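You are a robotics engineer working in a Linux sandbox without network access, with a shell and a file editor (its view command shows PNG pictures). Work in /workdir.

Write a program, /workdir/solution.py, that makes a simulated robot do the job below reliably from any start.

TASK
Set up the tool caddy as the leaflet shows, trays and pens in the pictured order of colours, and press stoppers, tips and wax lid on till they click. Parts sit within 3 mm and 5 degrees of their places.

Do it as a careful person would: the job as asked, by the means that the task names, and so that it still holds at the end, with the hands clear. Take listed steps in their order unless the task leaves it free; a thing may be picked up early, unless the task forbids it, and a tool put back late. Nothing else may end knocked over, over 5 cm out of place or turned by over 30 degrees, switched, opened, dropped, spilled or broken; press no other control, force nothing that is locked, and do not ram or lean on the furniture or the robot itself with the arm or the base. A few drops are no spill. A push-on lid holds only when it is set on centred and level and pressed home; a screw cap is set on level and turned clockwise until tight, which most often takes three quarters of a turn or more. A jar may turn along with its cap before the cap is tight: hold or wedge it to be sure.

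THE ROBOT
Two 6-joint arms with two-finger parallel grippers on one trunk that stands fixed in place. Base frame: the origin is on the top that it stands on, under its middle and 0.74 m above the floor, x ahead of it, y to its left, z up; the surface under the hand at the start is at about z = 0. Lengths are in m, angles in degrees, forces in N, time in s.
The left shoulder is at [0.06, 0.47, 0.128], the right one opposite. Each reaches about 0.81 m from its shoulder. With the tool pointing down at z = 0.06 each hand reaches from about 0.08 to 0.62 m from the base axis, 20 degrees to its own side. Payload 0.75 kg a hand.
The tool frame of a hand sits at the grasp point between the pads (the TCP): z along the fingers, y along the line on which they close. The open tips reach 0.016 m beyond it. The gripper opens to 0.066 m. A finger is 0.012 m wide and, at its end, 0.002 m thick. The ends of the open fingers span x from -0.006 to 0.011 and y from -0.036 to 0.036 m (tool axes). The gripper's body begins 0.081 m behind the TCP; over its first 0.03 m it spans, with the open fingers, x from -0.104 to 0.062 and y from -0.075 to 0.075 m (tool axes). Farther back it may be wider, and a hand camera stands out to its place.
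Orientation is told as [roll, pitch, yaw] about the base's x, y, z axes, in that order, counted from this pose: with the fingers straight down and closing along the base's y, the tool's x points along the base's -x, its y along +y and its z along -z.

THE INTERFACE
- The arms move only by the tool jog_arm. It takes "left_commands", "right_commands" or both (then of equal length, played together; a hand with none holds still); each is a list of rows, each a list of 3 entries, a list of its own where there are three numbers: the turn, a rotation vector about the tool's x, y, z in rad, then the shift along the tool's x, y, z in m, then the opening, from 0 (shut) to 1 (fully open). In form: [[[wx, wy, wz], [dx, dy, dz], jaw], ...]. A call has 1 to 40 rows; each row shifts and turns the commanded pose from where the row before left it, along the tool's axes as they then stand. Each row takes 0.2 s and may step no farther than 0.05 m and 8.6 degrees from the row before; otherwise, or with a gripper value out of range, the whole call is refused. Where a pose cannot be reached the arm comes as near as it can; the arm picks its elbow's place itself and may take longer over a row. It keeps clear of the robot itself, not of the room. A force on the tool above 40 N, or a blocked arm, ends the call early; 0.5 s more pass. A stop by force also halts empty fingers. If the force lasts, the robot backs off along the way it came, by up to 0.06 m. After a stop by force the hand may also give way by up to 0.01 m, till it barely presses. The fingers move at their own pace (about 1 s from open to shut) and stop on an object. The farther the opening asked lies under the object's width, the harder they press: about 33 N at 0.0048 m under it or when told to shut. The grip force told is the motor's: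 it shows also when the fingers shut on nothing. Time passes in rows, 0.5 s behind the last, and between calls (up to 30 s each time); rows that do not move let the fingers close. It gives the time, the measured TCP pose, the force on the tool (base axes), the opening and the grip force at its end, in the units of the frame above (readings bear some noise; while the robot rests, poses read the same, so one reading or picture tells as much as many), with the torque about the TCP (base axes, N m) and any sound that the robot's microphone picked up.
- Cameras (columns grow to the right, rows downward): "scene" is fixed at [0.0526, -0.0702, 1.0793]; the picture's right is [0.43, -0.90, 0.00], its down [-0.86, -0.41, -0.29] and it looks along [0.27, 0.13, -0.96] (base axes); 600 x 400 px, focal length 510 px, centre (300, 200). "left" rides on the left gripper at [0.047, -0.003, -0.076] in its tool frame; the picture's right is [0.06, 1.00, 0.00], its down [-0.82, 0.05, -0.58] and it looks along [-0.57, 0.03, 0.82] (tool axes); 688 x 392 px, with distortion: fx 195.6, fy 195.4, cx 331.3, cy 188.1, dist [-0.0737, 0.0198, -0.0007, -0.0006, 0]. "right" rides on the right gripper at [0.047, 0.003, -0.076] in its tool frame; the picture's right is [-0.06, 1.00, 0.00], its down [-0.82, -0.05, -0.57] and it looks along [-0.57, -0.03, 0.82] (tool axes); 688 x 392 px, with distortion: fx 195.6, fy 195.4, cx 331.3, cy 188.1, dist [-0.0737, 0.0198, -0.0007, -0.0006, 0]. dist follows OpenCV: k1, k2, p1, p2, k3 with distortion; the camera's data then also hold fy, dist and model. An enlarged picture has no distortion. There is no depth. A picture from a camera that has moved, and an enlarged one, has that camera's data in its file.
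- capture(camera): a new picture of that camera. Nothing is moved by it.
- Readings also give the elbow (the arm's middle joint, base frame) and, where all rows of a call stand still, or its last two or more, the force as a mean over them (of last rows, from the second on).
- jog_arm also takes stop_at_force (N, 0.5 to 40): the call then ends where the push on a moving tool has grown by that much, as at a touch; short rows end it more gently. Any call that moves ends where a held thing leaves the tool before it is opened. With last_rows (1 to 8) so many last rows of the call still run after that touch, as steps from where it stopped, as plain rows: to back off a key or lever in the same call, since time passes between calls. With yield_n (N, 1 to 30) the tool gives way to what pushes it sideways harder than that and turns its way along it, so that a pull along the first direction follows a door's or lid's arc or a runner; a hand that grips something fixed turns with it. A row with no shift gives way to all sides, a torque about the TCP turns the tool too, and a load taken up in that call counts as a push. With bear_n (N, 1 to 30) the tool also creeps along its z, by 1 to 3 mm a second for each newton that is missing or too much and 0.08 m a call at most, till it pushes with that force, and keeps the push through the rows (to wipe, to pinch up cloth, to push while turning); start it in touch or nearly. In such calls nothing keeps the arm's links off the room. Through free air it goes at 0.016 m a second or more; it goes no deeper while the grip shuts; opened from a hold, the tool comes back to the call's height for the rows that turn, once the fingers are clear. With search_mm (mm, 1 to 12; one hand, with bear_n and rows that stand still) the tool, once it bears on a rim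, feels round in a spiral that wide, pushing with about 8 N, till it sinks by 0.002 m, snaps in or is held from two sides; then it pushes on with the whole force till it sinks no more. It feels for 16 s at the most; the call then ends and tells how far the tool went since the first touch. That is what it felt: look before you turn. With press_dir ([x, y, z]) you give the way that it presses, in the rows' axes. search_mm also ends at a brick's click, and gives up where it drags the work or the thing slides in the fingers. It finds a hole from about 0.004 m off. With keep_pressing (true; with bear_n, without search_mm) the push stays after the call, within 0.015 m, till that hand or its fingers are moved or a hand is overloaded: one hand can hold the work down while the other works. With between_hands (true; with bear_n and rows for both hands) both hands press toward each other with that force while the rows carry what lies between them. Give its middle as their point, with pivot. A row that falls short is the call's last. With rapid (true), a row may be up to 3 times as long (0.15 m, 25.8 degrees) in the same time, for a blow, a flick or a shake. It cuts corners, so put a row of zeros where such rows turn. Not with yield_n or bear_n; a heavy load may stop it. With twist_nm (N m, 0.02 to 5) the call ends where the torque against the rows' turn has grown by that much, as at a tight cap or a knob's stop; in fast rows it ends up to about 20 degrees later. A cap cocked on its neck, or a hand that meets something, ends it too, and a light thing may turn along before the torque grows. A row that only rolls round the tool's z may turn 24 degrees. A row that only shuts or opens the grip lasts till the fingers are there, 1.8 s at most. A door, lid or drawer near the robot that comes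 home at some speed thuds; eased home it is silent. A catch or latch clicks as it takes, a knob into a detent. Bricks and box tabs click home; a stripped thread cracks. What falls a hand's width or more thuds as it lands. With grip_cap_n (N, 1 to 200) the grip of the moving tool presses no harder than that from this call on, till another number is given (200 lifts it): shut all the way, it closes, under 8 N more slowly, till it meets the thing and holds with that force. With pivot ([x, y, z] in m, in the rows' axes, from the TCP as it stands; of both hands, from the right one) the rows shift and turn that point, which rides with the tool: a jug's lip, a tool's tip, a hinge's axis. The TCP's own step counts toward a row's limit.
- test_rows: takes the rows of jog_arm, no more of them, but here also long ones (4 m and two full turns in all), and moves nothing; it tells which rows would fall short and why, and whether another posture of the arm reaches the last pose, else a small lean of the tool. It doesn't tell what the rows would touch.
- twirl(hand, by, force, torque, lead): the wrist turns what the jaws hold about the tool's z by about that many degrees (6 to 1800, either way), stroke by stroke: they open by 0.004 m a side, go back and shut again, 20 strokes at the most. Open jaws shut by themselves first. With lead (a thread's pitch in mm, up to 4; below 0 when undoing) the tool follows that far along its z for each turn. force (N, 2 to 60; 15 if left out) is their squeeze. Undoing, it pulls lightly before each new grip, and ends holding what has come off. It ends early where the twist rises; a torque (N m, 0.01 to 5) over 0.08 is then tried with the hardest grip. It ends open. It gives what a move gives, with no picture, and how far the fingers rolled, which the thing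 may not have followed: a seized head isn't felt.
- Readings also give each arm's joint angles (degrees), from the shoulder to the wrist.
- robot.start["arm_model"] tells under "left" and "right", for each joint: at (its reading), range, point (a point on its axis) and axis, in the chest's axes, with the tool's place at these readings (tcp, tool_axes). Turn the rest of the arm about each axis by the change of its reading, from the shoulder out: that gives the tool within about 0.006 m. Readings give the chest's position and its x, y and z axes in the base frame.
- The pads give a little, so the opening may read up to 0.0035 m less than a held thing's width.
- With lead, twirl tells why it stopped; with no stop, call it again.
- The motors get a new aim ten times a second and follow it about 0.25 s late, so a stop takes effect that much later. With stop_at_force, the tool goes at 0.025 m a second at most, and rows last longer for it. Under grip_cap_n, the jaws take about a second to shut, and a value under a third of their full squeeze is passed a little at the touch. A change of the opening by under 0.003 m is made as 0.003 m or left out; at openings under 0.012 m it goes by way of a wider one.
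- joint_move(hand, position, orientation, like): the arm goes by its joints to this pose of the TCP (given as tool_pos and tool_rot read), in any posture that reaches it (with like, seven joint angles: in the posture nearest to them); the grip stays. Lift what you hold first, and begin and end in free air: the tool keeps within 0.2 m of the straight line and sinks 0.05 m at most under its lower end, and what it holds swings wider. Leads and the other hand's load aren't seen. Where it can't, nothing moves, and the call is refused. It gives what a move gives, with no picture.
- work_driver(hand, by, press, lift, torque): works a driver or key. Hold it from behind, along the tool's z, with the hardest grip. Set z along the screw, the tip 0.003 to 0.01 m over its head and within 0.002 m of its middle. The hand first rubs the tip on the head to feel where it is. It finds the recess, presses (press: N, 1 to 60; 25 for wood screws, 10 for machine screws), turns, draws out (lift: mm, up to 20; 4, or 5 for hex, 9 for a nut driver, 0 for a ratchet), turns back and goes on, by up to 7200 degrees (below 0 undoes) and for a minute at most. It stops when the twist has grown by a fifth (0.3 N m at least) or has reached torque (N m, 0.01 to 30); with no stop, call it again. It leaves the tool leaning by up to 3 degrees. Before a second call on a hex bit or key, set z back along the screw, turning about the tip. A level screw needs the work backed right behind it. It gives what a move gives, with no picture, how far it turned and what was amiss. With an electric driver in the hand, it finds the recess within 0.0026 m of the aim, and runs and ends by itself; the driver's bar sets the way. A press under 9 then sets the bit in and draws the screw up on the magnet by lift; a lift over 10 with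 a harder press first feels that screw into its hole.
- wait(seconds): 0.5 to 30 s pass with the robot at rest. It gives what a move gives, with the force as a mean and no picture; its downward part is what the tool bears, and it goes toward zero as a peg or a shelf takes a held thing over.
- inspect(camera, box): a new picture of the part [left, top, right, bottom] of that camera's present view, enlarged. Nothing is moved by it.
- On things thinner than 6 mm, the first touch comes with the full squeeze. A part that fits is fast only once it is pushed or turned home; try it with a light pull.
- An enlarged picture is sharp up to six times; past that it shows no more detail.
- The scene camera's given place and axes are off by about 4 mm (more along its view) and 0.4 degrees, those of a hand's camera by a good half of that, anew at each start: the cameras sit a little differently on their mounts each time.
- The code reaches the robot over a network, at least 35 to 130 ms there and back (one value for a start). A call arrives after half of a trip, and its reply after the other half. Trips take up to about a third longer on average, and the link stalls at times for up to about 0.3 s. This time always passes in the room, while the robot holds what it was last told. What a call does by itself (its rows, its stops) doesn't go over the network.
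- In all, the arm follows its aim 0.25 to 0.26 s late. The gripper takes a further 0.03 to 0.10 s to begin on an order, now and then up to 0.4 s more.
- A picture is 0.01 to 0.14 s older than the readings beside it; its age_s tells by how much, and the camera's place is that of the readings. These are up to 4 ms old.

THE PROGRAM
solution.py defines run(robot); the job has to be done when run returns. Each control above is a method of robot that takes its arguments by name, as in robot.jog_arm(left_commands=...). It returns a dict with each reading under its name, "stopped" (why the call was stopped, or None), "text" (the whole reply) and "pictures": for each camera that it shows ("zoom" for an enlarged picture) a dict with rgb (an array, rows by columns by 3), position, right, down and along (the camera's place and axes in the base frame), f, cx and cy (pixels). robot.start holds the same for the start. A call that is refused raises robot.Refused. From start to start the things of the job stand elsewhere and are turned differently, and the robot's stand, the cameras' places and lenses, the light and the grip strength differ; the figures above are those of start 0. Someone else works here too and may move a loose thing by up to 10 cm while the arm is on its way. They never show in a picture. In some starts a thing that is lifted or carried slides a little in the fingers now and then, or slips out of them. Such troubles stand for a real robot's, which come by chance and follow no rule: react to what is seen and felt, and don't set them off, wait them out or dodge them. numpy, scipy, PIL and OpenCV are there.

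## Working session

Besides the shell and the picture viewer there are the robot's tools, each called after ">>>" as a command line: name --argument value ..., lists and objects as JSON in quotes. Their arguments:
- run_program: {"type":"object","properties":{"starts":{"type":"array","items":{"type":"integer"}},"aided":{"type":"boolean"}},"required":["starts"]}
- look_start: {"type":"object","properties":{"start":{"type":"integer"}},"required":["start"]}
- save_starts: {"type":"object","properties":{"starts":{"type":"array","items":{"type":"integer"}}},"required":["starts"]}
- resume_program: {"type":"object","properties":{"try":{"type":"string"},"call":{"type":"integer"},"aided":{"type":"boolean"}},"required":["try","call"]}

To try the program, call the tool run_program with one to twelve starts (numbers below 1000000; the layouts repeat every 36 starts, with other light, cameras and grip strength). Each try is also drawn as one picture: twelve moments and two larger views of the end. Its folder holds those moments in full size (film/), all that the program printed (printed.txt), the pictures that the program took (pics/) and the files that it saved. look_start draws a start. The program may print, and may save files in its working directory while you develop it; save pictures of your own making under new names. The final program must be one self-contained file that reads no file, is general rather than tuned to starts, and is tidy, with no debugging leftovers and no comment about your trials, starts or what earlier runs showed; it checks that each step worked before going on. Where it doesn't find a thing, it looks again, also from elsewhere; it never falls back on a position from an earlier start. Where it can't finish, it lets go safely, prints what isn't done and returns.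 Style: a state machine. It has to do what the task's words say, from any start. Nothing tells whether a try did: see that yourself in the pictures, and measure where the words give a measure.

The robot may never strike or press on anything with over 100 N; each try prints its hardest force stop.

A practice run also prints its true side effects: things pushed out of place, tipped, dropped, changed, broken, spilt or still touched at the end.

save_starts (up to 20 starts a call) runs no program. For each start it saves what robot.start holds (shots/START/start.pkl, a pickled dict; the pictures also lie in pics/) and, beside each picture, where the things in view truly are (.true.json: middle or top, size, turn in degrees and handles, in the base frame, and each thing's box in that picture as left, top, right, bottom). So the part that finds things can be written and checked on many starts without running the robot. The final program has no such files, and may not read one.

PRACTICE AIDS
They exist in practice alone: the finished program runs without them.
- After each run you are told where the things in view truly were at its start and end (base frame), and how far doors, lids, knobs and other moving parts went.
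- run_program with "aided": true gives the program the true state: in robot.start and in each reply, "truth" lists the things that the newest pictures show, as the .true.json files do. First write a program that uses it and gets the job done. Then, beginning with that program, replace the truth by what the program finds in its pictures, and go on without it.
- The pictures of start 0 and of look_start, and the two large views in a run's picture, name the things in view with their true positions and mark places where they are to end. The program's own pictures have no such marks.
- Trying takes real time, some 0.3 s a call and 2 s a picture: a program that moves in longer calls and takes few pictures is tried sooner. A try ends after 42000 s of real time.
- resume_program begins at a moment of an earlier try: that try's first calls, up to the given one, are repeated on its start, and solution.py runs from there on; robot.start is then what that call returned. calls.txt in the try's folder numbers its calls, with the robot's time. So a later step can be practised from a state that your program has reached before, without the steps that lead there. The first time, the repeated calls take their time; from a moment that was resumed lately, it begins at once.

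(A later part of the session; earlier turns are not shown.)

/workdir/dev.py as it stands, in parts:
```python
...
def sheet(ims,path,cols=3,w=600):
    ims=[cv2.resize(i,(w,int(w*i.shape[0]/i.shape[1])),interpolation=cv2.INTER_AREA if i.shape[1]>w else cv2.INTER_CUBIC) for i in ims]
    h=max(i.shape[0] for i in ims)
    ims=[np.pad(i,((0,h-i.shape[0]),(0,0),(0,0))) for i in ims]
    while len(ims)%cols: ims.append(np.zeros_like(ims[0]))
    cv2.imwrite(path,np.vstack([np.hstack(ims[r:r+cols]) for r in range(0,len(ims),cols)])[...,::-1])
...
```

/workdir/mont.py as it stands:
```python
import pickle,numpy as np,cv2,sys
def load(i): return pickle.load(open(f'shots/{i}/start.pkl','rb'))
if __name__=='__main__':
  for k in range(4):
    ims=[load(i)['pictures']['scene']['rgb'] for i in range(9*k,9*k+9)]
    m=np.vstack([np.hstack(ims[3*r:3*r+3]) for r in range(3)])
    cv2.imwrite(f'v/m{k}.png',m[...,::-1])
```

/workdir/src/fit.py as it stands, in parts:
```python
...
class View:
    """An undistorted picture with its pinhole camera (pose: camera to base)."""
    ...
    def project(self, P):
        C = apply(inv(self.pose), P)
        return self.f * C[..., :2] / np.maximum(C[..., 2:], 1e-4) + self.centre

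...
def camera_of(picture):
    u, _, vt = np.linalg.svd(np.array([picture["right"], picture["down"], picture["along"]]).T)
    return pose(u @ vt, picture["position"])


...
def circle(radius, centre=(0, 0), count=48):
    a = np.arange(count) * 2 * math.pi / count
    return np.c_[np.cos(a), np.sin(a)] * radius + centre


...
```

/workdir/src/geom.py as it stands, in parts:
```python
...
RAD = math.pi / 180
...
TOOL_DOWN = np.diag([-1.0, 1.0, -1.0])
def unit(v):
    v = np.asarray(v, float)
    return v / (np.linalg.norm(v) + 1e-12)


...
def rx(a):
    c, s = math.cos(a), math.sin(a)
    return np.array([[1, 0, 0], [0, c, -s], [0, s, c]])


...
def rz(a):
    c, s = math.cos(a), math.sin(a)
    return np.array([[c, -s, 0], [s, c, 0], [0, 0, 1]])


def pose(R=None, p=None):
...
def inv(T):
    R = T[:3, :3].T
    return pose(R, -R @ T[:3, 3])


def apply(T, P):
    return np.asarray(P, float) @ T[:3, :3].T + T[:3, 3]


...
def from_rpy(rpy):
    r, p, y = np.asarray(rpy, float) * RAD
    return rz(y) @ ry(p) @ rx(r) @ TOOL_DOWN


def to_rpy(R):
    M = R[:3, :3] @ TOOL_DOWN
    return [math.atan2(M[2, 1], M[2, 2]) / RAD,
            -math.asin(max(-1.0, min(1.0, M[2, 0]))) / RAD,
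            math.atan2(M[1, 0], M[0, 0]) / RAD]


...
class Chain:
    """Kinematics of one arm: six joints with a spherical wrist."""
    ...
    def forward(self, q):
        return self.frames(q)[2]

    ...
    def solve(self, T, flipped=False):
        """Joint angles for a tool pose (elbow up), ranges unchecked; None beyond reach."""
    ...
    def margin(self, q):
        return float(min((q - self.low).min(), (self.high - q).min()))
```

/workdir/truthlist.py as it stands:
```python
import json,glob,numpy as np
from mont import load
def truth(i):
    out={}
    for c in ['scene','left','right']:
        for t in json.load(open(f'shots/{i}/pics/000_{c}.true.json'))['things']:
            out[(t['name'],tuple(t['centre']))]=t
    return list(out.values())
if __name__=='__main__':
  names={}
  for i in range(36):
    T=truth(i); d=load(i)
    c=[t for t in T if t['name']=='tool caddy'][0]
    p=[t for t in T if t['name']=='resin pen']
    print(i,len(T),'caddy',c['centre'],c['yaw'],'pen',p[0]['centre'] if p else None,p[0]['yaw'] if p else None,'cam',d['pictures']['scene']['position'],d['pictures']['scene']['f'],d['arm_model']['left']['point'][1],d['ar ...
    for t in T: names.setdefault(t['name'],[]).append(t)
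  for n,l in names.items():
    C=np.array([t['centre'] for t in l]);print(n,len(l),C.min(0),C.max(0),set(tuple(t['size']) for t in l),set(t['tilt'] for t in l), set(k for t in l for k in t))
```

View /workdir/v/m0.png

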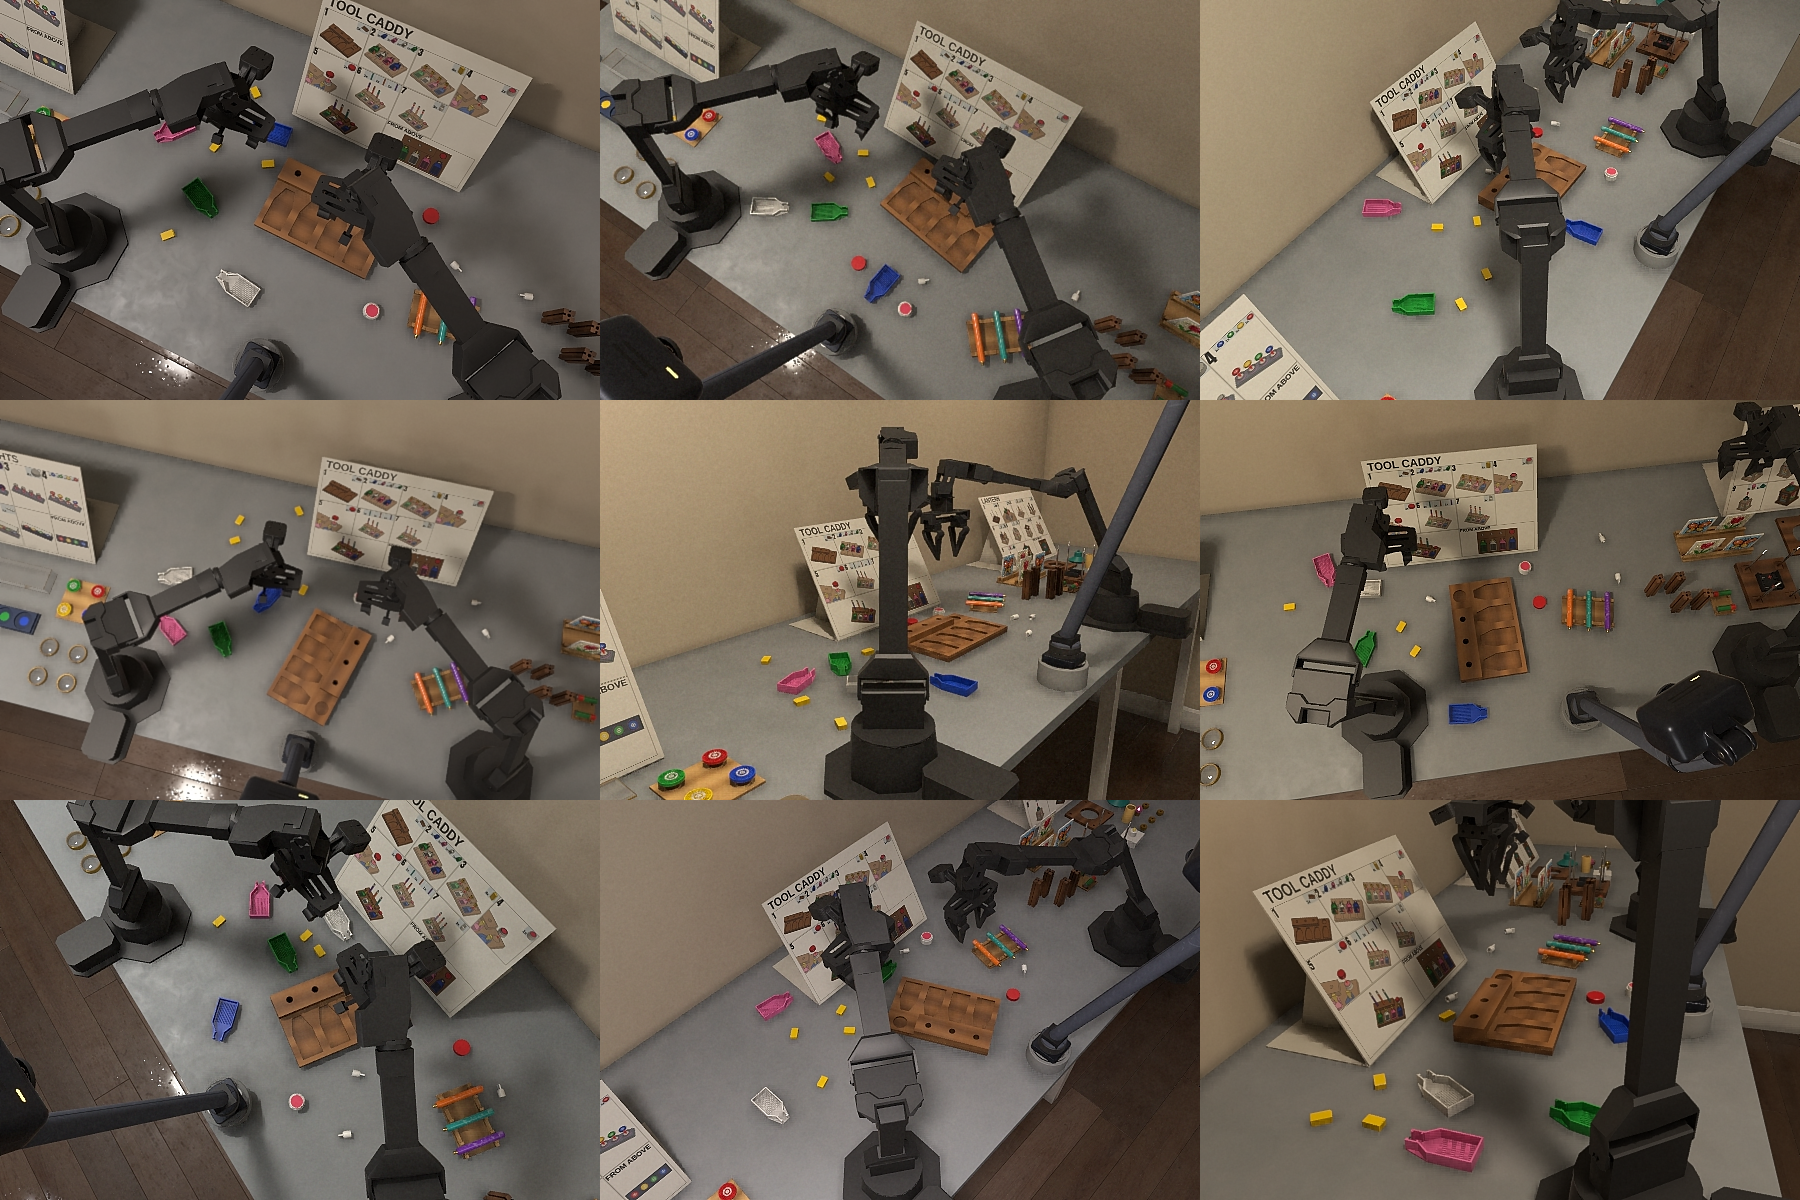

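View /workdir/v/ref.png

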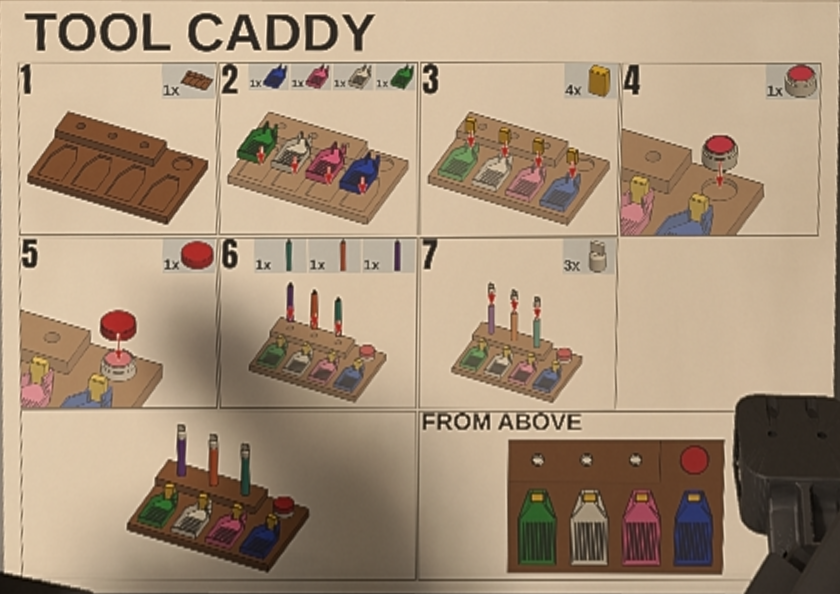

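```bash
cd /workdir && cat solution.py; cat shots/0/pics/000_scene.true.json | head -c 3000; python3 -c "
from mont import load
d=load(0)
print([k for k in d]); print(d['text'][:1500]); print(d['arm_model']['left'])"
```

```text
import sys; sys.path.insert(0,'/workdir')
from dev import *
def run(robot):
    st=robot.start; h='left'
    c=Chain(st['arm_model'][h],st['chest position'])
    def jm(T):
        return robot.joint_move(hand=h,position=list(T[:3,3]),orientation=to_rpy(T))
    rd=lambda r:c.solve(pose(from_rpy(r[h+'_tool_rot']),r[h+'_tool_pos']))
    T=pose(TOOL_DOWN,[0.36,0.12,0.12]); q0=c.solve(T); jm(T)
    def sh(tag,r): print(tag,r['t'],np.round((rd(r)-q0)/RAD,2),np.round((np.array(r[h+'_tool_pos'])-T[:3,3])*1000,1),r[h+'_tool_rot'],r.get(h+'_mean force'))
    for i in range(4): sh('A',robot.jog_arm(left_commands=[[[0,0,0],[0,0.00004,0],1]]*40))
    jm(T)
    for i in range(3): sh('Arot',robot.jog_arm(left_commands=[[[0,0,0.0004],[0,0,0],1]]*40))
    d=np.array([1,2.5,1.5,1,1,1])*RAD
    for i in range(8):
        jm(c.forward(q0-d)); sh('B',jm(T))
    for i in range(8): sh('D',robot.jog_arm(left_commands=[[[0,0,0],[0,0.000001,0],1]]*1+[[[0,0,0],[0,0,0],1]]*4))
    for i in range(8): sh('E',robot.jog_arm(left_commands=[[[0,0,0],[0,0.0002,0],1],[[0,0,0],[0,-0.0002,0],1]]+[[[0,0,0],[0,0,0],1]]*4))
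    for i in range(6): sh('F',jm(T))
    for i in range(16): sh('G',jm(c.forward(q0+np.eye(6)[0]*0.04*RAD*i)))
    jm(T)
    for i in range(12): sh('H',robot.jog_arm(left_commands=[[[0,0,0],[0,0.005,0],1]]*4+[[[0,0,0],[0,-0.001,0],1]]*20))
{"time_s": 0.0, "things": [{"name": "tool caddy", "centre": [0.334, 0.005, 0.017], "size": [0.264, 0.166, 0.034], "yaw": -91.0, "tilt": 0, "foot_top_z": [0.0, 0.034], "box": [254, 157, 375, 279]}, {"name": "spouted tray", "centre": [0.258, 0.269, 0.009], "size": [0.045, 0.092, 0.017], "yaw": 154.0, "tilt": 0, "foot_top_z": [0.0, 0.017], "box": [182, 177, 219, 219]}, {"name": "spouted tray", "centre": [0.12, 0.113, 0.009], "size": [0.045, 0.092, 0.017], "yaw": -9.0, "tilt": 0, "foot_top_z": [0.0, 0.017], "box": [216, 269, 261, 308]}, {"name": "spouted tray", "centre": [0.379, 0.41, 0.009], "size": [0.045, 0.092, 0.017], "yaw": 52.0, "tilt": 0, "foot_top_z": [0.0, 0.017], "box": [153, 122, 197, 143]}, {"name": "spouted tray", "centre": [0.469, 0.205, 0.009], "size": [0.045, 0.092, 0.017], "yaw": 5.0, "tilt": 0, "foot_top_z": [0.0, 0.017], "box": [253, 122, 293, 147]}, {"name": "resin pen", "centre": [0.252, -0.351, 0.019], "size": [0.014, 0.014, 0.112], "yaw": -80.0, "tilt": 90, "foot_top_z": [0.011, 0.027], "box": [469, 297, 477, 307]}, {"name": "resin pen", "centre": [0.236, -0.255, 0.019], "size": [0.014, 0.014, 0.112], "yaw": -80.0, "tilt": 90, "foot_top_z": [0.011, 0.027], "box": [414, 292, 427, 339]}, {"name": "resin pen", "centre": [0.244, -0.304, 0.019], "size": [0.014, 0.014, 0.112], "yaw": -80.0, "tilt": 90, "foot_top_z": [0.011, 0.027], "box": [438, 319, 447, 346]}, {"name": "wax pot", "centre": [0.193, -0.163, 0.011], "size": [0.034, 0.034, 0.021], "yaw": 42.0, "tilt": 0, "foot_top_z": [0.0, 0.021], "box": [363, 303, 380, 320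]}, {"name": "spout stopper", "centre": [0.385, 0.303, 0.005], "size": [0.016, 0.01, 0.028], "yaw": 79.0, "tilt": 90, "foot_top_z": [0.0, 0.01], "box": [210, 143, 223, 153]}, {"name": "spout stopper", "centre": [0.155, 0.299, 0.005], "size": [0.016, 0.01, 0.028], "yaw": -133.0, "tilt": 90, "foot_top_z": [0.0, 0.01], "box": [161, 229, 175, 241]}, {"name": "spout stopper", "centre": [0.546, 0.283, 0.005], "size": [0.016, 0.01, 0.028], "yaw": -39.0, "tilt": 90, "foot_top_z": [0.0, 0.01], "box": [250, 86, 261, 99]}, {"name": "spout stopper", "centre": [0.395, 0.175, 0.005], "size": [0.016, 0.01, 0.028], "yaw": 30.0, "tilt": 90, "foot_top_z": [0.0, 0.01], "box": [262, 160, 275, 169]}, {"name": "placer tip", "centre": [0.362, -0.171, 0.007], "size": [0.014, 0.014, 0.026], "yaw": 131.0, "tilt": 90, "foot_top_z": [0.0, 0.014]}, {"name": "placer tip", "centre": [0.355, -0.292, 0.007], "size": [0.014, 0.014, 0.026], "yaw": -114.0, "tilt": 90, "foot_top_z": [0.0, 0.014], "box": [450, 261, 462, 272]}, {"name": "placer tip", "centre": [0.359, -0.443, 0.007], "size": [0.014, 0.014, 0.026], "yaw": 107.0, "tilt": 90, "foot_top_z": [0.0, 0.014], "box": [518, 293, 533, 300]}]}['stopped', 'text', 't', 'left_tool_pos', 'left_tool_rot', 'left_wrist_force', 'left_ft_torque', 'left_grip_width', 'left_grip_force', 'left_joint angles', 'left_elbow', 'right_tool_pos', 'right_tool_rot', 'right_wrist_force', 'right_ft_torque', 'right_grip_width', 'right_grip_force', 'right_joint angles', 'right_elbow', 'chest position', 'chest axes', 'pictures', 'arm_model']
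t: 0.0
left_tool_pos: [0.3606, 0.2128, 0.2167]
left_tool_rot: [0.6, 0.6, 0.0]
left_wrist_force: [0.0, -0.4, 0.1]
left_ft_torque: [-0.03, 0.0, 0.02]
left_grip_width: 0.0659
left_grip_force: 0.1
left_joint angles: [40.6, 7.6, 0.0, 82.6, 0.0, 90.6, 40.5]
left_elbow: [0.1351, 0.4061, 0.4182]
right_tool_pos: [0.2835, -0.0627, 0.2576]
right_tool_rot: [-0.8, 0.4, 0.0]
right_wrist_force: [-0.1, -0.5, -0.4]
right_ft_torque: [-0.04, 0.03, 0.03]
right_grip_width: 0.0659
right_grip_force: 0.1
right_joint angles: [61.2, 24.6, 0.0, 49.7, 0.0, 106.6, 61.2]
right_elbow: [0.146, -0.313, 0.3759]
chest position: [-0.0001, 0.0, 0.1281]
chest axes: [[1.0, 0.0, 0.0], [0.0, 1.0, 0.0], [0.0, 0.0, 1.0]]
{'at': [40.56, 7.58, 0.0, 82.65, -0.03, 90.62, 40.48], 'range': [[-175.0, 175.0], [-104.0, 70.0], [0.0, 0.0], [2.0, 178.0], [-175.0, 175.0], [-105.0, 126.0], [-175.0, 175.0]], 'point': [[0.06, 0.47, -0.048], [0.06, 0.47, 0.0], [0.06, 0.47, 0.0], [0.1349, 0.4059, 0.2896], [0.2869, 0.2759, 0.2888], [0.3628, 0.2108, 0.2884], [0.3617, 0.2119, 0.1837]], 'axis': [[0.0, 0.0, -1.0], [0.6502, 0.7598, 0.0], [0.0, 0.0, 0.0], [0.6502, 0.7598, 0.0], [-0.7598, 0.6502, 0.0039], [0.6502, 0.7598, 0.0005], [0.0108, -0.0099, 0.9999]], 'slides': [False, False, False, False, False, False, False], 'tcp': [0.3607, 0.2128, 0.0887], 'tool_axes': [[-1.0, 0.0005, 0.0101], [0.0006, 1.0, 0.0099], [-0.01, 0.0099, -0.9999]]}
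```

```bash
cd /workdir && python3 truthlist.py | cut -c1-200 && cat > solution.py <<'E'
import sys; sys.path.insert(0,'/workdir')
from dev import *
from fit import *
def look_at(eye,target,roll):
    z=unit(np.array(target)-eye); x=unit(np.cross(z,Z)) if abs(z[2])<0.999 else X
    return pose(np.c_[x,np.cross(z,x),z]@rz(roll),eye)
def run(robot):
    st=robot.start; rng=np.random.default_rng(1)
    ch={h:Chain(st['arm_model'][h],st['chest position']) for h in ('left','right')}
    tool=lambda r,h:pose(from_rpy(r[h+'_tool_rot']),r[h+'_tool_pos'])
    mount={h:inv(tool(st,h))@camera_of(st['pictures'][h]) for h in ch}
    def jm(h,q):
        T=ch[h].forward(q); d=list(q/RAD); d.insert(2,0.0)
        return robot.joint_move(hand=h,position=list(T[:3,3]),orientation=to_rpy(T),like=d)
    c=[t for t in st['truth'] if t['name']=='tool caddy'][0]
    C=pose(rz(c['yaw']*RAD),c['centre'][:2]+[0])
    park={h:ch[h].solve(pose(rz(-ch[h].side*0)@TOOL_DOWN,[0.33,ch[h].shoulder[1],0.3])) for h in ch}
    log=dict(start={k:v for k,v in st.items() if k!='pictures'},mount=mount,C=C,views=[],hand=[],fingers=[])
    for h in ch: jm(h,park[h])
    for h in ch:
        for o in (1,0.5,0.2,0):
            robot.jog_arm(**{h+'_commands':[[[0,0,0],[0,0,0],o]]*8})
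            r=robot.inspect(camera=h,box=[231,140,431,254]); log['fingers'].append((h,r))
        robot.jog_arm(**{h+'_commands':[[[0,0,0],[0,0,0],1]]*8})
    # the left hand seen by the right one
    for yaw in (0,-90):
        jm('left',ch['left'].solve(pose(rz(yaw*RAD)@TOOL_DOWN,[0.26,0.2,0.13])))
        T=look_at(np.array([0.26,-0.2,0.22]),[0.26,0.2,0.22],math.pi)@inv(mount['right'])
        jm('right',ch['right'].solve(T))
        log['hand'].append(robot.inspect(camera='right',box=[171,97,491,279]))
    jm('right',park['right']); jm('left',park['left'])
    for h in ch:
        qs=[]
        while len(qs)<45:
            tilt=rng.uniform(0,50)*RAD; az=rng.uniform(-180,180)*RAD
            d=np.array([math.sin(tilt)*math.cos(az),math.sin(tilt)*math.sin(az),math.cos(tilt)])
            eye=C[:3,3]+d*rng.uniform(0.2,0.36)
            T=look_at(eye,C[:3,3]+rng.normal(0,0.03,3),rng.uniform(-math.pi,math.pi))@pose(rx(-25*RAD))@inv(mount[h])
            q=ch[h].solve(T)
            if q is None or ch[h].margin(q)<0.1 or q[2]<25*RAD or q[4]<15*RAD: continue
            body=apply(T,[[x,y,z] for x in(-.104,.062) for y in(-.075,.075) for z in (-.081,-.2)]+[[0,0,.016]])
            if body[:,2].min()<0.1 or (body[:,0]-0.58*np.minimum(body[:,2],.3)).max()>0.39 or body[:,0].min()<0.1: continue
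            qs.append(q)
        order=[qs.pop(0)]
        while qs: order.append(qs.pop(int(np.argmin([np.abs(q-order[-1]).sum() for q in qs]))))
        for q in order:
            try: r=jm(h,q)
            except robot.Refused as e: print(e); continue
            cam=View(dict(rgb=np.zeros((392,688,3),np.uint8),f=195.5,cx=331,cy=188),tool(r,h)@mount[h])
            uv=cam.project(apply(C,[[x,y,0.02] for x in(-.15,.15) for y in(-.1,.1)]))
            lo,hi=np.maximum(uv.min(0),0),np.minimum(uv.max(0),[688,392])
            r=robot.inspect(camera=h,box=[int(lo[0]),int(lo[1]),int(hi[0]),int(hi[1])])
            log['views'].append((h,q,r))
        jm(h,park[h])
    pickle.dump(log,open('log.pkl','wb'))
E
```

```text
0 16 caddy [0.334, 0.005, 0.017] -91.0 pen [0.252, -0.351, 0.019] -80.0 cam [ 0.0526 -0.0702  1.0793] 510.4 [0.06, 0.47, 0.0] [0.06, -0.47, 0.0]
1 16 caddy [0.377, -0.056, 0.017] -99.0 pen [0.222, -0.356, 0.019] -52.0 cam [ 3.0000e-04 -1.8290e-01  1.0355e+00] 435.5 [0.06, 0.47, 0.0] [0.06, -0.47, 0.0]
2 16 caddy [0.349, -0.027, 0.017] -92.0 pen [0.242, -0.365, 0.019] -89.0 cam [-0.1215  0.8495  1.0516] 549.5 [0.06, 0.47, 0.0] [0.06, -0.47, 0.0]
3 16 caddy [0.226, -0.001, 0.017] 165.0 pen [0.264, -0.363, 0.019] -60.0 cam [-0.0811 -0.0246  1.4324] 549.5 [0.06, 0.47, 0.0] [0.06, -0.47, 0.0]
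4 16 caddy [0.314, -0.059, 0.017] -90.0 pen [0.417, -0.405, 0.019] -63.0 cam [-0.4031  1.019   0.4873] 549.5 [0.06, 0.47, 0.0] [0.06, -0.47, 0.0]
5 16 caddy [0.241, 0.197, 0.017] 1.0 pen [0.239, -0.12, 0.019] -102.0 cam [-0.1769  0.2388  1.1974] 486.0 [0.06, 0.47, 0.0] [0.06, -0.47, 0.0]
6 16 caddy [0.312, 0.035, 0.017] -11.0 pen [0.379, -0.352, 0.019] -104.0 cam [ 0.0587 -0.1749  1.0676] 500.9 [0.06, 0.47, 0.0] [0.06, -0.47, 0.0]
7 16 caddy [0.258, 0.087, 0.017] 28.0 pen [0.283, -0.238, 0.019] -101.0 cam [-0.2221  0.7202  1.1626] 549.5 [0.06, 0.47, 0.0] [0.06, -0.47, 0.0]
8 16 caddy [0.28, 0.03, 0.017] -90.0 pen [0.226, -0.301, 0.019] -100.0 cam [0.0869 0.8728 0.4771] 540.9 [0.06, 0.47, 0.0] [0.06, -0.47, 0.0]
9 16 caddy [0.25, -0.067, 0.017] -172.0 pen [0.236, -0.4, 0.019] -105.0 cam [ 0.06   -0.1937  1.0916] 394.4 [0.06, 0.47, 0.0] [0.06, -0.47, 0.0]
10 16 caddy [0.365, -0.003, 0.017] -100.0 pen [0.242, -0.397, 0.019] -82.0 cam [-0.0695  0.3815  1.4007] 549.5 [0.06, 0.47, 0.0] [0.06, -0.47, 0.0]
11 16 caddy [0.33, 0.08, 0.017] -90.0 pen [0.314, -0.307, 0.019] -85.0 cam [0.0337 0.1405 1.1094] 528.3 [0.06, 0.47, 0.0] [0.06, -0.47, 0.0]
12 16 caddy [0.342, -0.012, 0.017] -87.0 pen [0.226, -0.35, 0.019] -117.0 cam [ 0.0562 -0.2256  1.1035] 454.6 [0.06, 0.47, 0.0] [0.06, -0.47, 0.0]
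13 16 caddy [0.331, -0.042, 0.017] -91.0 pen [0.24, -0.375, 0.019] -114.0 cam [-0.0972  0.0103  1.3792] 549.5 [0.06, 0.47, 0.0] [0.06, -0.47, 0.0]
14 16 caddy [0.28, 0.03, 0.017] -90.0 pen [0.257, -0.319, 0.019] -90.0 cam [-0.1955  0.6778  1.2388] 549.5 [0.06, 0.47, 0.0] [0.06, -0.47, 0.0]
15 16 caddy [0.349, 0.023, 0.017] -95.0 pen [0.349, -0.349, 0.019] -84.0 cam [-0.008  -0.1477  1.0789] 497.7 [0.06, 0.47, 0.0] [0.06, -0.47, 0.0]
16 16 caddy [0.34, -0.045, 0.017] -94.0 pen [0.23, -0.35, 0.019] -73.0 cam [-0.1617  0.1703  1.3901] 549.5 [0.06, 0.47, 0.0] [0.06, -0.47, 0.0]
17 16 caddy [0.2, -0.035, 0.017] 180.0 pen [0.31, -0.416, 0.019] -108.0 cam [0.0373 0.9435 1.0128] 549.5 [0.06, 0.47, 0.0] [0.06, -0.47, 0.0]
18 16 caddy [0.299, -0.049, 0.017] -9.0 pen [0.226, -0.383, 0.019] -89.0 cam [ 0.0671 -0.2384  1.0365] 413.8 [0.06, 0.47, 0.0] [0.06, -0.47, 0.0]
19 16 caddy [0.33, -0.02, 0.017] -90.0 pen [0.307, -0.369, 0.019] -90.0 cam [-0.1617  0.0273  1.4162] 549.5 [0.06, 0.47, 0.0] [0.06, -0.47, 0.0]
20 16 caddy [0.33, -0.02, 0.017] -90.0 pen [0.213, -0.346, 0.019] -107.0 cam [-0.1119  0.2054  1.4246] 549.5 [0.06, 0.47, 0.0] [0.06, -0.47, 0.0]
21 16 caddy [0.234, -0.029, 0.017] -89.0 pen [0.287, -0.411, 0.019] -96.0 cam [-0.249   0.6949  0.4436] 549.5 [0.06, 0.47, 0.0] [0.06, -0.47, 0.0]
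22 16 caddy [0.345, -0.023, 0.017] -93.0 pen [0.361, -0.376, 0.019] -69.0 cam [-0.0053 -0.2645  1.0441] 519.7 [0.06, 0.47, 0.0] [0.06, -0.47, 0.0]
23 16 caddy [0.333, 0.081, 0.017] -88.0 pen [0.406, -0.236, 0.019] -58.0 cam [-0.0803 -0.1551  1.4826] 543.1 [0.06, 0.47, 0.0] [0.06, -0.47, 0.0]
24 16 caddy [0.33, -0.02, 0.017] -90.0 pen [0.2, -0.379, 0.019] -120.0 cam [-0.2366  0.0283  1.4084] 549.5 [0.06, 0.47, 0.0] [0.06, -0.47, 0.0]
25 16 caddy [0.271, -0.004, 0.017] -163.0 pen [0.291, -0.392, 0.019] -87.0 cam [-0.3268  0.8717  1.0678] 549.5 [0.06, 0.47, 0.0] [0.06, -0.47, 0.0]
26 16 caddy [0.33, -0.02, 0.017] -90.0 pen [0.306, -0.329, 0.019] -109.0 cam [-0.3277 -0.6067  1.1437] 549.5 [0.06, 0.47, 0.0] [0.06, -0.47, 0.0]
27 16 caddy [0.33, -0.02, 0.017] -90.0 pen [0.307, -0.369, 0.019] -90.0 cam [-0.4292 -1.0994  1.2318] 549.5 [0.06, 0.47, 0.0] [0.06, -0.47, 0.0]
28 16 caddy [0.271, -0.004, 0.017] -90.0 pen [0.232, -0.362, 0.019] -84.0 cam [-0.4814  0.8114  1.489 ] 549.5 [0.06, 0.47, 0.0] [0.06, -0.47, 0.0]
29 16 caddy [0.311, 0.01, 0.017] 178.0 pen [0.27, -0.316, 0.019] -94.0 cam [-0.1628  0.1816  1.3425] 549.5 [0.06, 0.47, 0.0] [0.06, -0.47, 0.0]
30 16 caddy [0.374, -0.029, 0.017] 96.0 pen [0.277, -0.389, 0.019] -99.0 cam [-0.0153 -0.1794  1.0301] 489.5 [0.06, 0.47, 0.0] [0.06, -0.47, 0.0]
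31 16 caddy [0.4, 0.008, 0.017] -88.0 pen [0.316, -0.393, 0.019] -109.0 cam [-0.0202 -0.1876  1.0608] 417.6 [0.06, 0.47, 0.0] [0.06, -0.47, 0.0]
32 16 caddy [0.33, 0.03, 0.017] -90.0 pen [0.298, -0.33, 0.019] -85.0 cam [-0.0712  0.1571  1.4435] 549.5 [0.06, 0.47, 0.0] [0.06, -0.47, 0.0]
33 16 caddy [0.33, -0.02, 0.017] -90.0 pen [0.216, -0.369, 0.019] -56.0 cam [-0.0727 -0.1189  1.4623] 549.5 [0.06, 0.47, 0.0] [0.06, -0.47, 0.0]
34 16 caddy [0.329, -0.013, 0.017] -95.0 pen [0.341, -0.385, 0.019] -83.0 cam [-0.0662 -0.753   1.1427] 541.6 [0.06, 0.47, 0.0] [0.06, -0.47, 0.0]
35 16 caddy [0.33, -0.02, 0.017] -90.0 pen [0.312, -0.418, 0.019] -94.0 cam [-0.1191 -0.3552  1.3819] 549.5 [0.06, 0.47, 0.0] [0.06, -0.47, 0.0]
tool caddy 36 [ 0.2   -0.067  0.017] [0.4   0.197 0.017] {(0.264, 0.166, 0.034)} {0} {'foot_top_z', 'yaw', 'size', 'name', 'centre', 'box', 'tilt'}
spouted tray 143 [ 0.03  -0.048  0.009] [0.626 0.608 0.009] {(0.045, 0.092, 0.017)} {0} {'foot_top_z', 'yaw', 'size', 'name', 'centre', 'box', 'tilt'}
resin pen 108 [ 0.16  -0.418  0.019] [ 0.417 -0.024  0.019] {(0.014, 0.014, 0.112)} {90} {'foot_top_z', 'yaw', 'size', 'name', 'centre', 'box', 'tilt'}
wax pot 36 [ 0.082 -0.221  0.011] [0.474 0.122 0.011] {(0.034, 0.034, 0.021)} {0} {'foot_top_z', 'yaw', 'size', 'name', 'centre', 'box', 'tilt'}
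spout stopper 142 [ 0.036 -0.087  0.005] [0.653 0.704 0.005] {(0.016, 0.01, 0.028)} {90} {'foot_top_z', 'yaw', 'size', 'name', 'centre', 'box', 'tilt'}
placer tip 105 [ 0.085 -0.482  0.007] [0.597 0.333 0.007] {(0.014, 0.014, 0.026)} {90} {'foot_top_z', 'yaw', 'size', 'name', 'centre', 'box', 'tilt'}
wax pot lid 6 [ 0.168 -0.211  0.006] [0.471 0.049 0.006] {(0.035, 0.035, 0.011)} {0} {'foot_top_z', 'yaw', 'size', 'name', 'centre', 'box', 'tilt'}
```

>>> run_program --starts '[0,3,5]' --aided true

```text
start 0: the program ran to its end; ended at 186 s after 210 calls; force stops 0; side effects: none; picture: runs/010_start0/film.png
truly, at the start (base frame, m): tool caddy middle [0.334, 0.005, 0.017], turned -91.0 degrees; spouted tray middle [0.258, 0.269, 0.009], turned 154.0 degrees; spouted tray middle [0.12, 0.113, 0.009], turned -9.0 degrees; spouted tray middle [0.379, 0.41, 0.009], turned 52.0 degrees; spouted tray middle [0.469, 0.205, 0.009], turned 5.0 degrees; resin pen middle [0.252, -0.351, 0.019], turned -80.0 degrees; resin pen middle [0.236, -0.255, 0.019], turned -80.0 degrees; resin pen middle [0.244, -0.304, 0.019], turned -80.0 degrees; wax pot middle [0.193, -0.163, 0.011], turned 42.0 degrees; spout stopper middle [0.385, 0.303, 0.005], turned 79.0 degrees; spout stopper middle [0.155, 0.299, 0.005], turned -133.0 degrees; spout stopper middle [0.546, 0.283, 0.005], turned -39.0 degrees; spout stopper middle [0.395, 0.175, 0.005], turned 30.0 degrees; placer tip middle [0.362, -0.171, 0.007], turned 131.0 degrees; placer tip middle [0.355, -0.292, 0.007], turned -114.0 degrees; placer tip middle [0.359, -0.443, 0.007], turned 107.0 degrees
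truly, at the end (base frame, m): tool caddy middle [0.334, 0.005, 0.017], turned -91.0 degrees; spouted tray middle [0.258, 0.269, 0.009], turned 154.0 degrees; spouted tray middle [0.12, 0.113, 0.009], turned -9.0 degrees; spouted tray middle [0.379, 0.41, 0.009], turned 52.0 degrees; spouted tray middle [0.469, 0.205, 0.009], turned 5.0 degrees; resin pen middle [0.252, -0.351, 0.019], turned -80.0 degrees; resin pen middle [0.236, -0.255, 0.019], turned -80.0 degrees; resin pen middle [0.244, -0.304, 0.019], turned -80.0 degrees; wax pot middle [0.193, -0.163, 0.011], turned 42.0 degrees; spout stopper middle [0.385, 0.303, 0.005], turned 79.0 degrees; spout stopper middle [0.155, 0.299, 0.005], turned -133.0 degrees; spout stopper middle [0.546, 0.283, 0.005], turned -39.0 degrees; spout stopper middle [0.395, 0.175, 0.005], turned 30.0 degrees; placer tip middle [0.362, -0.171, 0.007], turned 131.0 degrees; placer tip middle [0.355, -0.292, 0.007], turned -114.0 degrees; placer tip middle [0.359, -0.443, 0.007], turned 107.0 degrees

start 3: the program ran to its end; ended at 164 s after 210 calls; force stops 0; side effects: none; picture: runs/010_start3/film.png
truly, at the start (base frame, m): tool caddy middle [0.226, -0.001, 0.017], turned 165.0 degrees; spouted tray middle [0.232, 0.266, 0.009], turned 126.0 degrees; spouted tray middle [0.374, 0.442, 0.009], turned 18.0 degrees; spouted tray middle [0.231, 0.411, 0.009], turned -35.0 degrees; spouted tray middle [0.374, 0.18, 0.009], turned 63.0 degrees; resin pen middle [0.264, -0.363, 0.019], turned -60.0 degrees; resin pen middle [0.216, -0.278, 0.019], turned -60.0 degrees; resin pen middle [0.24, -0.321, 0.019], turned -60.0 degrees; wax pot middle [0.435, -0.066, 0.011], turned -177.0 degrees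; spout stopper middle [0.653, 0.159, 0.005], turned -53.0 degrees; spout stopper middle [0.421, 0.089, 0.005], turned 77.0 degrees; spout stopper middle [0.584, 0.316, 0.005], turned 75.0 degrees; spout stopper middle [0.519, 0.313, 0.005], turned 34.0 degrees; placer tip middle [0.338, -0.166, 0.007], turned 146.0 degrees; placer tip middle [0.415, -0.416, 0.007], turned -138.0 degrees; placer tip middle [0.497, -0.376, 0.007], turned -83.0 degrees
truly, at the end (base frame, m): tool caddy middle [0.226, -0.001, 0.017], turned 165.0 degrees; spouted tray middle [0.232, 0.266, 0.009], turned 126.0 degrees; spouted tray middle [0.374, 0.442, 0.009], turned 18.0 degrees; spouted tray middle [0.231, 0.411, 0.009], turned -35.0 degrees; spouted tray middle [0.374, 0.18, 0.009], turned 63.0 degrees; resin pen middle [0.264, -0.363, 0.019], turned -60.0 degrees; resin pen middle [0.216, -0.278, 0.019], turned -60.0 degrees; resin pen middle [0.24, -0.321, 0.019], turned -60.0 degrees; wax pot middle [0.435, -0.066, 0.011], turned -177.0 degrees; spout stopper middle [0.653, 0.159, 0.005], turned -53.0 degrees; spout stopper middle [0.421, 0.089, 0.005], turned 77.0 degrees; spout stopper middle [0.584, 0.316, 0.005], turned 75.0 degrees; spout stopper middle [0.519, 0.313, 0.005], turned 34.0 degrees; placer tip middle [0.338, -0.166, 0.007], turned 146.0 degrees; placer tip middle [0.415, -0.416, 0.007], turned -138.0 degrees; placer tip middle [0.497, -0.376, 0.007], turned -83.0 degrees

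start 5: the program ran to its end; ended at 168 s after 210 calls; force stops 0; side effects: none; picture: runs/010_start5/film.png
truly, at the start (base frame, m): tool caddy middle [0.241, 0.197, 0.017], turned 1.0 degrees; spouted tray middle [0.23, 0.511, 0.009], turned -115.0 degrees; spouted tray middle [0.395, 0.51, 0.009], turned -6.0 degrees; spouted tray middle [0.463, 0.608, 0.009], turned 106.0 degrees; spouted tray middle [0.03, 0.27, 0.009], turned 175.0 degrees; resin pen middle [0.239, -0.12, 0.019], turned -102.0 degrees; resin pen middle [0.26, -0.024, 0.019], turned -102.0 degrees; resin pen middle [0.249, -0.073, 0.019], turned -102.0 degrees; wax pot middle [0.4, 0.072, 0.011], turned 0.0 degrees; spout stopper middle [0.276, 0.416, 0.005], turned -124.0 degrees; spout stopper middle [0.37, 0.704, 0.005], turned -179.0 degrees; spout stopper middle [0.205, 0.385, 0.005], turned 51.0 degrees; placer tip middle [0.341, 0.333, 0.007], turned -120.0 degrees; placer tip middle [0.334, -0.175, 0.007], turned 175.0 degrees; placer tip middle [0.466, -0.158, 0.007], turned 17.0 degrees; wax pot lid middle [0.295, 0.049, 0.006], turned -42.0 degrees
truly, at the end (base frame, m): tool caddy middle [0.241, 0.197, 0.017], turned 1.0 degrees; spouted tray middle [0.23, 0.511, 0.009], turned -115.0 degrees; spouted tray middle [0.395, 0.51, 0.009], turned -6.0 degrees; spouted tray middle [0.463, 0.608, 0.009], turned 106.0 degrees; spouted tray middle [0.03, 0.27, 0.009], turned 175.0 degrees; resin pen middle [0.239, -0.12, 0.019], turned -102.0 degrees; resin pen middle [0.26, -0.024, 0.019], turned -102.0 degrees; resin pen middle [0.249, -0.073, 0.019], turned -102.0 degrees; wax pot middle [0.4, 0.072, 0.011], turned 0.0 degrees; spout stopper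 middle [0.276, 0.416, 0.005], turned -124.0 degrees; spout stopper middle [0.37, 0.704, 0.005], turned -179.0 degrees; spout stopper middle [0.205, 0.385, 0.005], turned 51.0 degrees; placer tip middle [0.341, 0.333, 0.007], turned -120.0 degrees; placer tip middle [0.334, -0.175, 0.007], turned 175.0 degrees; placer tip middle [0.466, -0.158, 0.007], turned 17.0 degrees; wax pot lid middle [0.295, 0.049, 0.006], turned -42.0 degrees
```

```bash
cd /workdir && cat > t1.py <<'E'
from shapes_dev import *
L=pickle.load(open('runs/010_start0/log.pkl','rb'))
ims=[]
for r in L['hand']:
    v=View(r['pictures']['zoom']); T=pose(from_rpy(r['left_tool_rot']),r['left_tool_pos'])
    im=cv2.resize(v.rgb,None,fx=2,fy=2,interpolation=cv2.INTER_CUBIC)
    im=(255*(im/255.)**0.55).astype(np.uint8)
    sight=T[:3,:3].T@v.pose[:3,2]; ax=1 if abs(sight[0])>abs(sight[1]) else 0
    for a in np.arange(-0.12,0.121,0.02):
        for z in np.arange(-0.26,0.021,0.02):
            p=np.zeros(3);p[ax]=a;p[2]=z
            u=v.project(apply(T,p))*2
            cv2.circle(im,tuple(u.astype(int)),3 if abs(a)<1e-6 or abs(round(z*10)-z*10)<1e-6 else 1,(255,0,0) if a>=0 else (0,0,255),-1)
    ims.append(im[:,300:1100])
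sheet(ims,'v/a.png',2,800)
E
python3 t1.py
```

```text
Traceback (most recent call last):
  File "/workdir/t1.py", line 5, in <module>
    v=View(r['pictures']['zoom']); T=pose(from_rpy(r['left_tool_rot']),r['left_tool_pos'])
                                                   ~^^^^^^^^^^^^^^^^^
KeyError: 'left_tool_rot'
```

View /workdir/v/a.png

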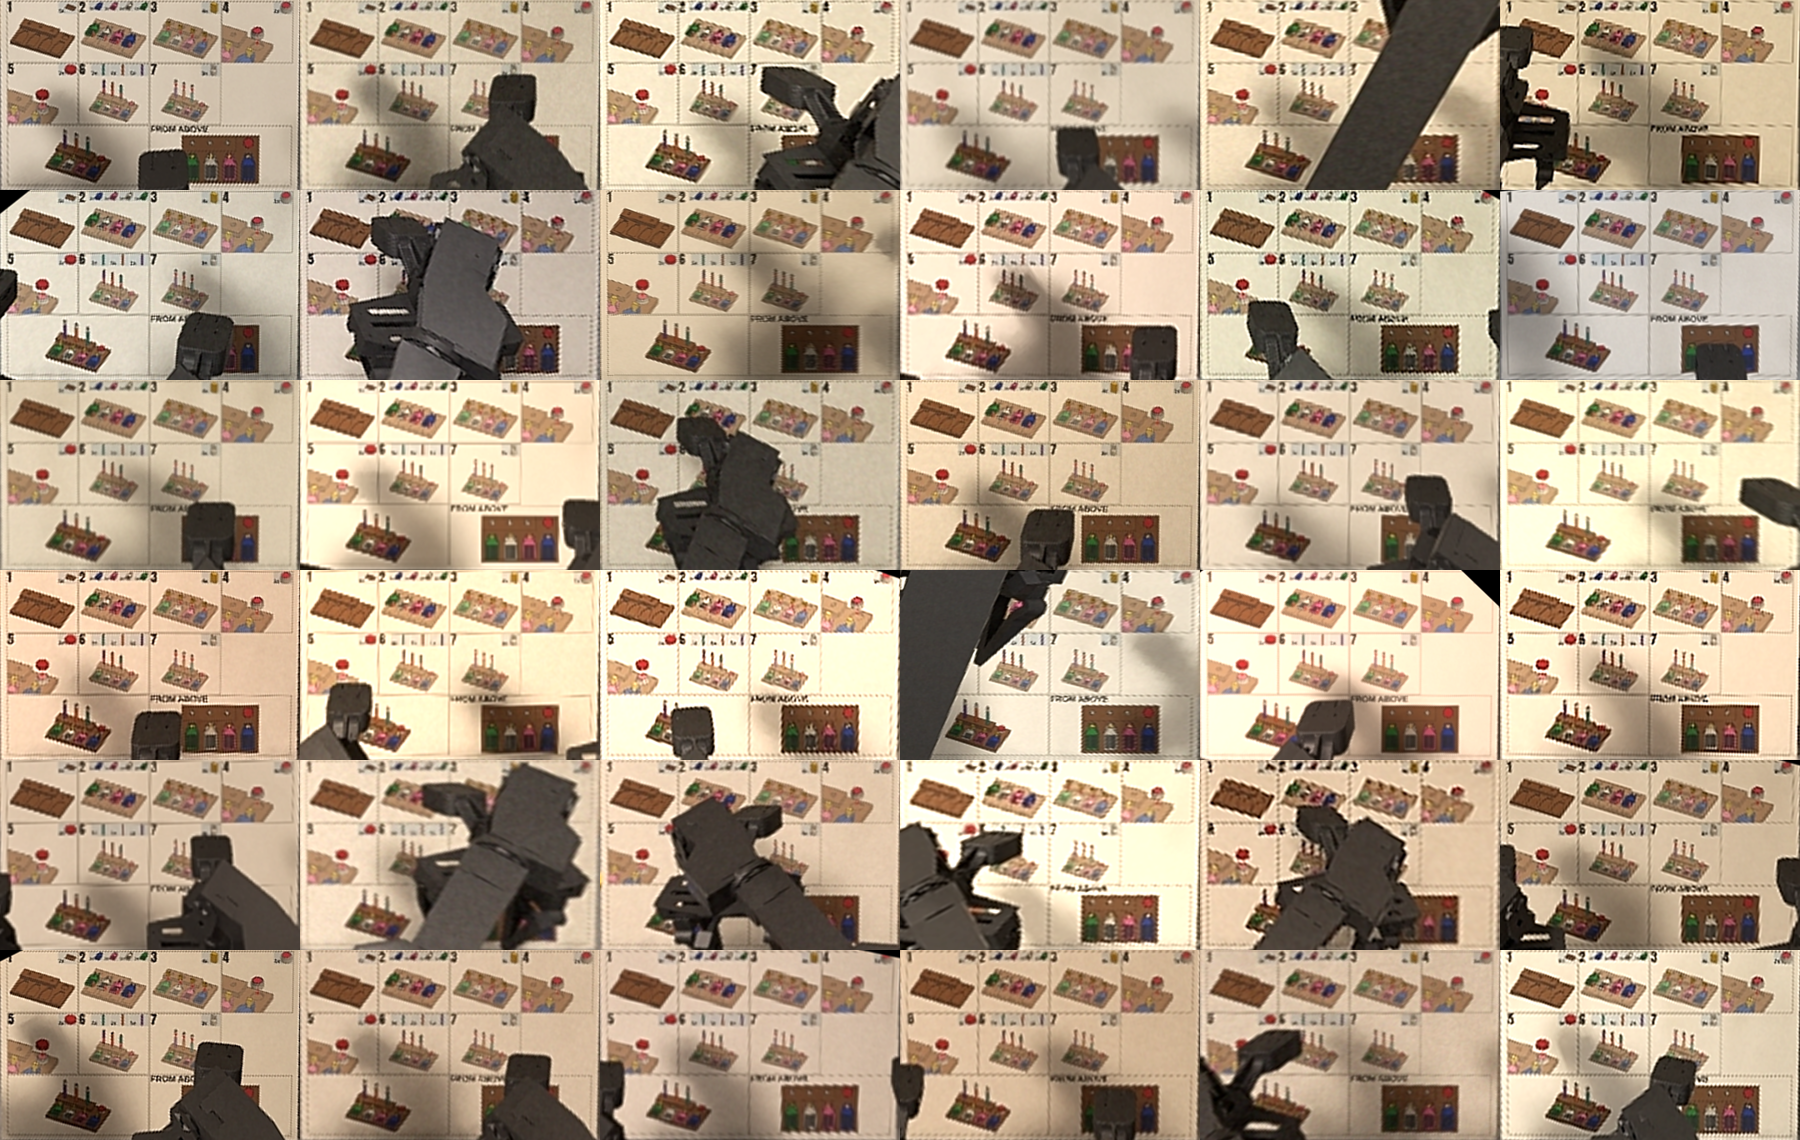

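```bash
cd /workdir && cat > t1.py <<'E'
from shapes_dev import *
L=pickle.load(open('runs/010_start0/log.pkl','rb'))
r=L['hand'][0]; print([k for k in r], r['text'], [k for k in r['pictures']['zoom']])
ims=[]
for r,yaw in zip(L['hand'],(0,-90)):
    v=View(r['pictures']['zoom']); T=pose(rz(yaw*RAD)@TOOL_DOWN,[0.26,0.2,0.13])
    im=cv2.resize(v.rgb,None,fx=2,fy=2,interpolation=cv2.INTER_CUBIC)
    im=(255*(im/255.)**0.55).astype(np.uint8)
    sight=T[:3,:3].T@v.pose[:3,2]; ax=1 if abs(sight[0])>abs(sight[1]) else 0
    for a in np.arange(-0.12,0.121,0.02):
        for z in np.arange(-0.26,0.021,0.02):
            p=np.zeros(3);p[ax]=a;p[2]=z
            u=v.project(apply(T,p))*2
            cv2.circle(im,tuple(u.astype(int)),3 if abs(a)<1e-6 or abs(round(z*10)-z*10)<1e-6 else 1,(255,0,0) if a>=0 else (0,0,255),-1)
    ims.append(im[:,300:1100])
sheet(ims,'v/a.png',2,800)
E
python3 t1.py
```

```text
['stopped', 'text', '2.02 times; it has an f, cx and cy of its own', 'truth', 'pictures'] 2.02 times; it has an f, cx and cy of its own ['position', 'right', 'down', 'along', 'f', 'cx', 'cy', 'age_s', 'rgb']
```

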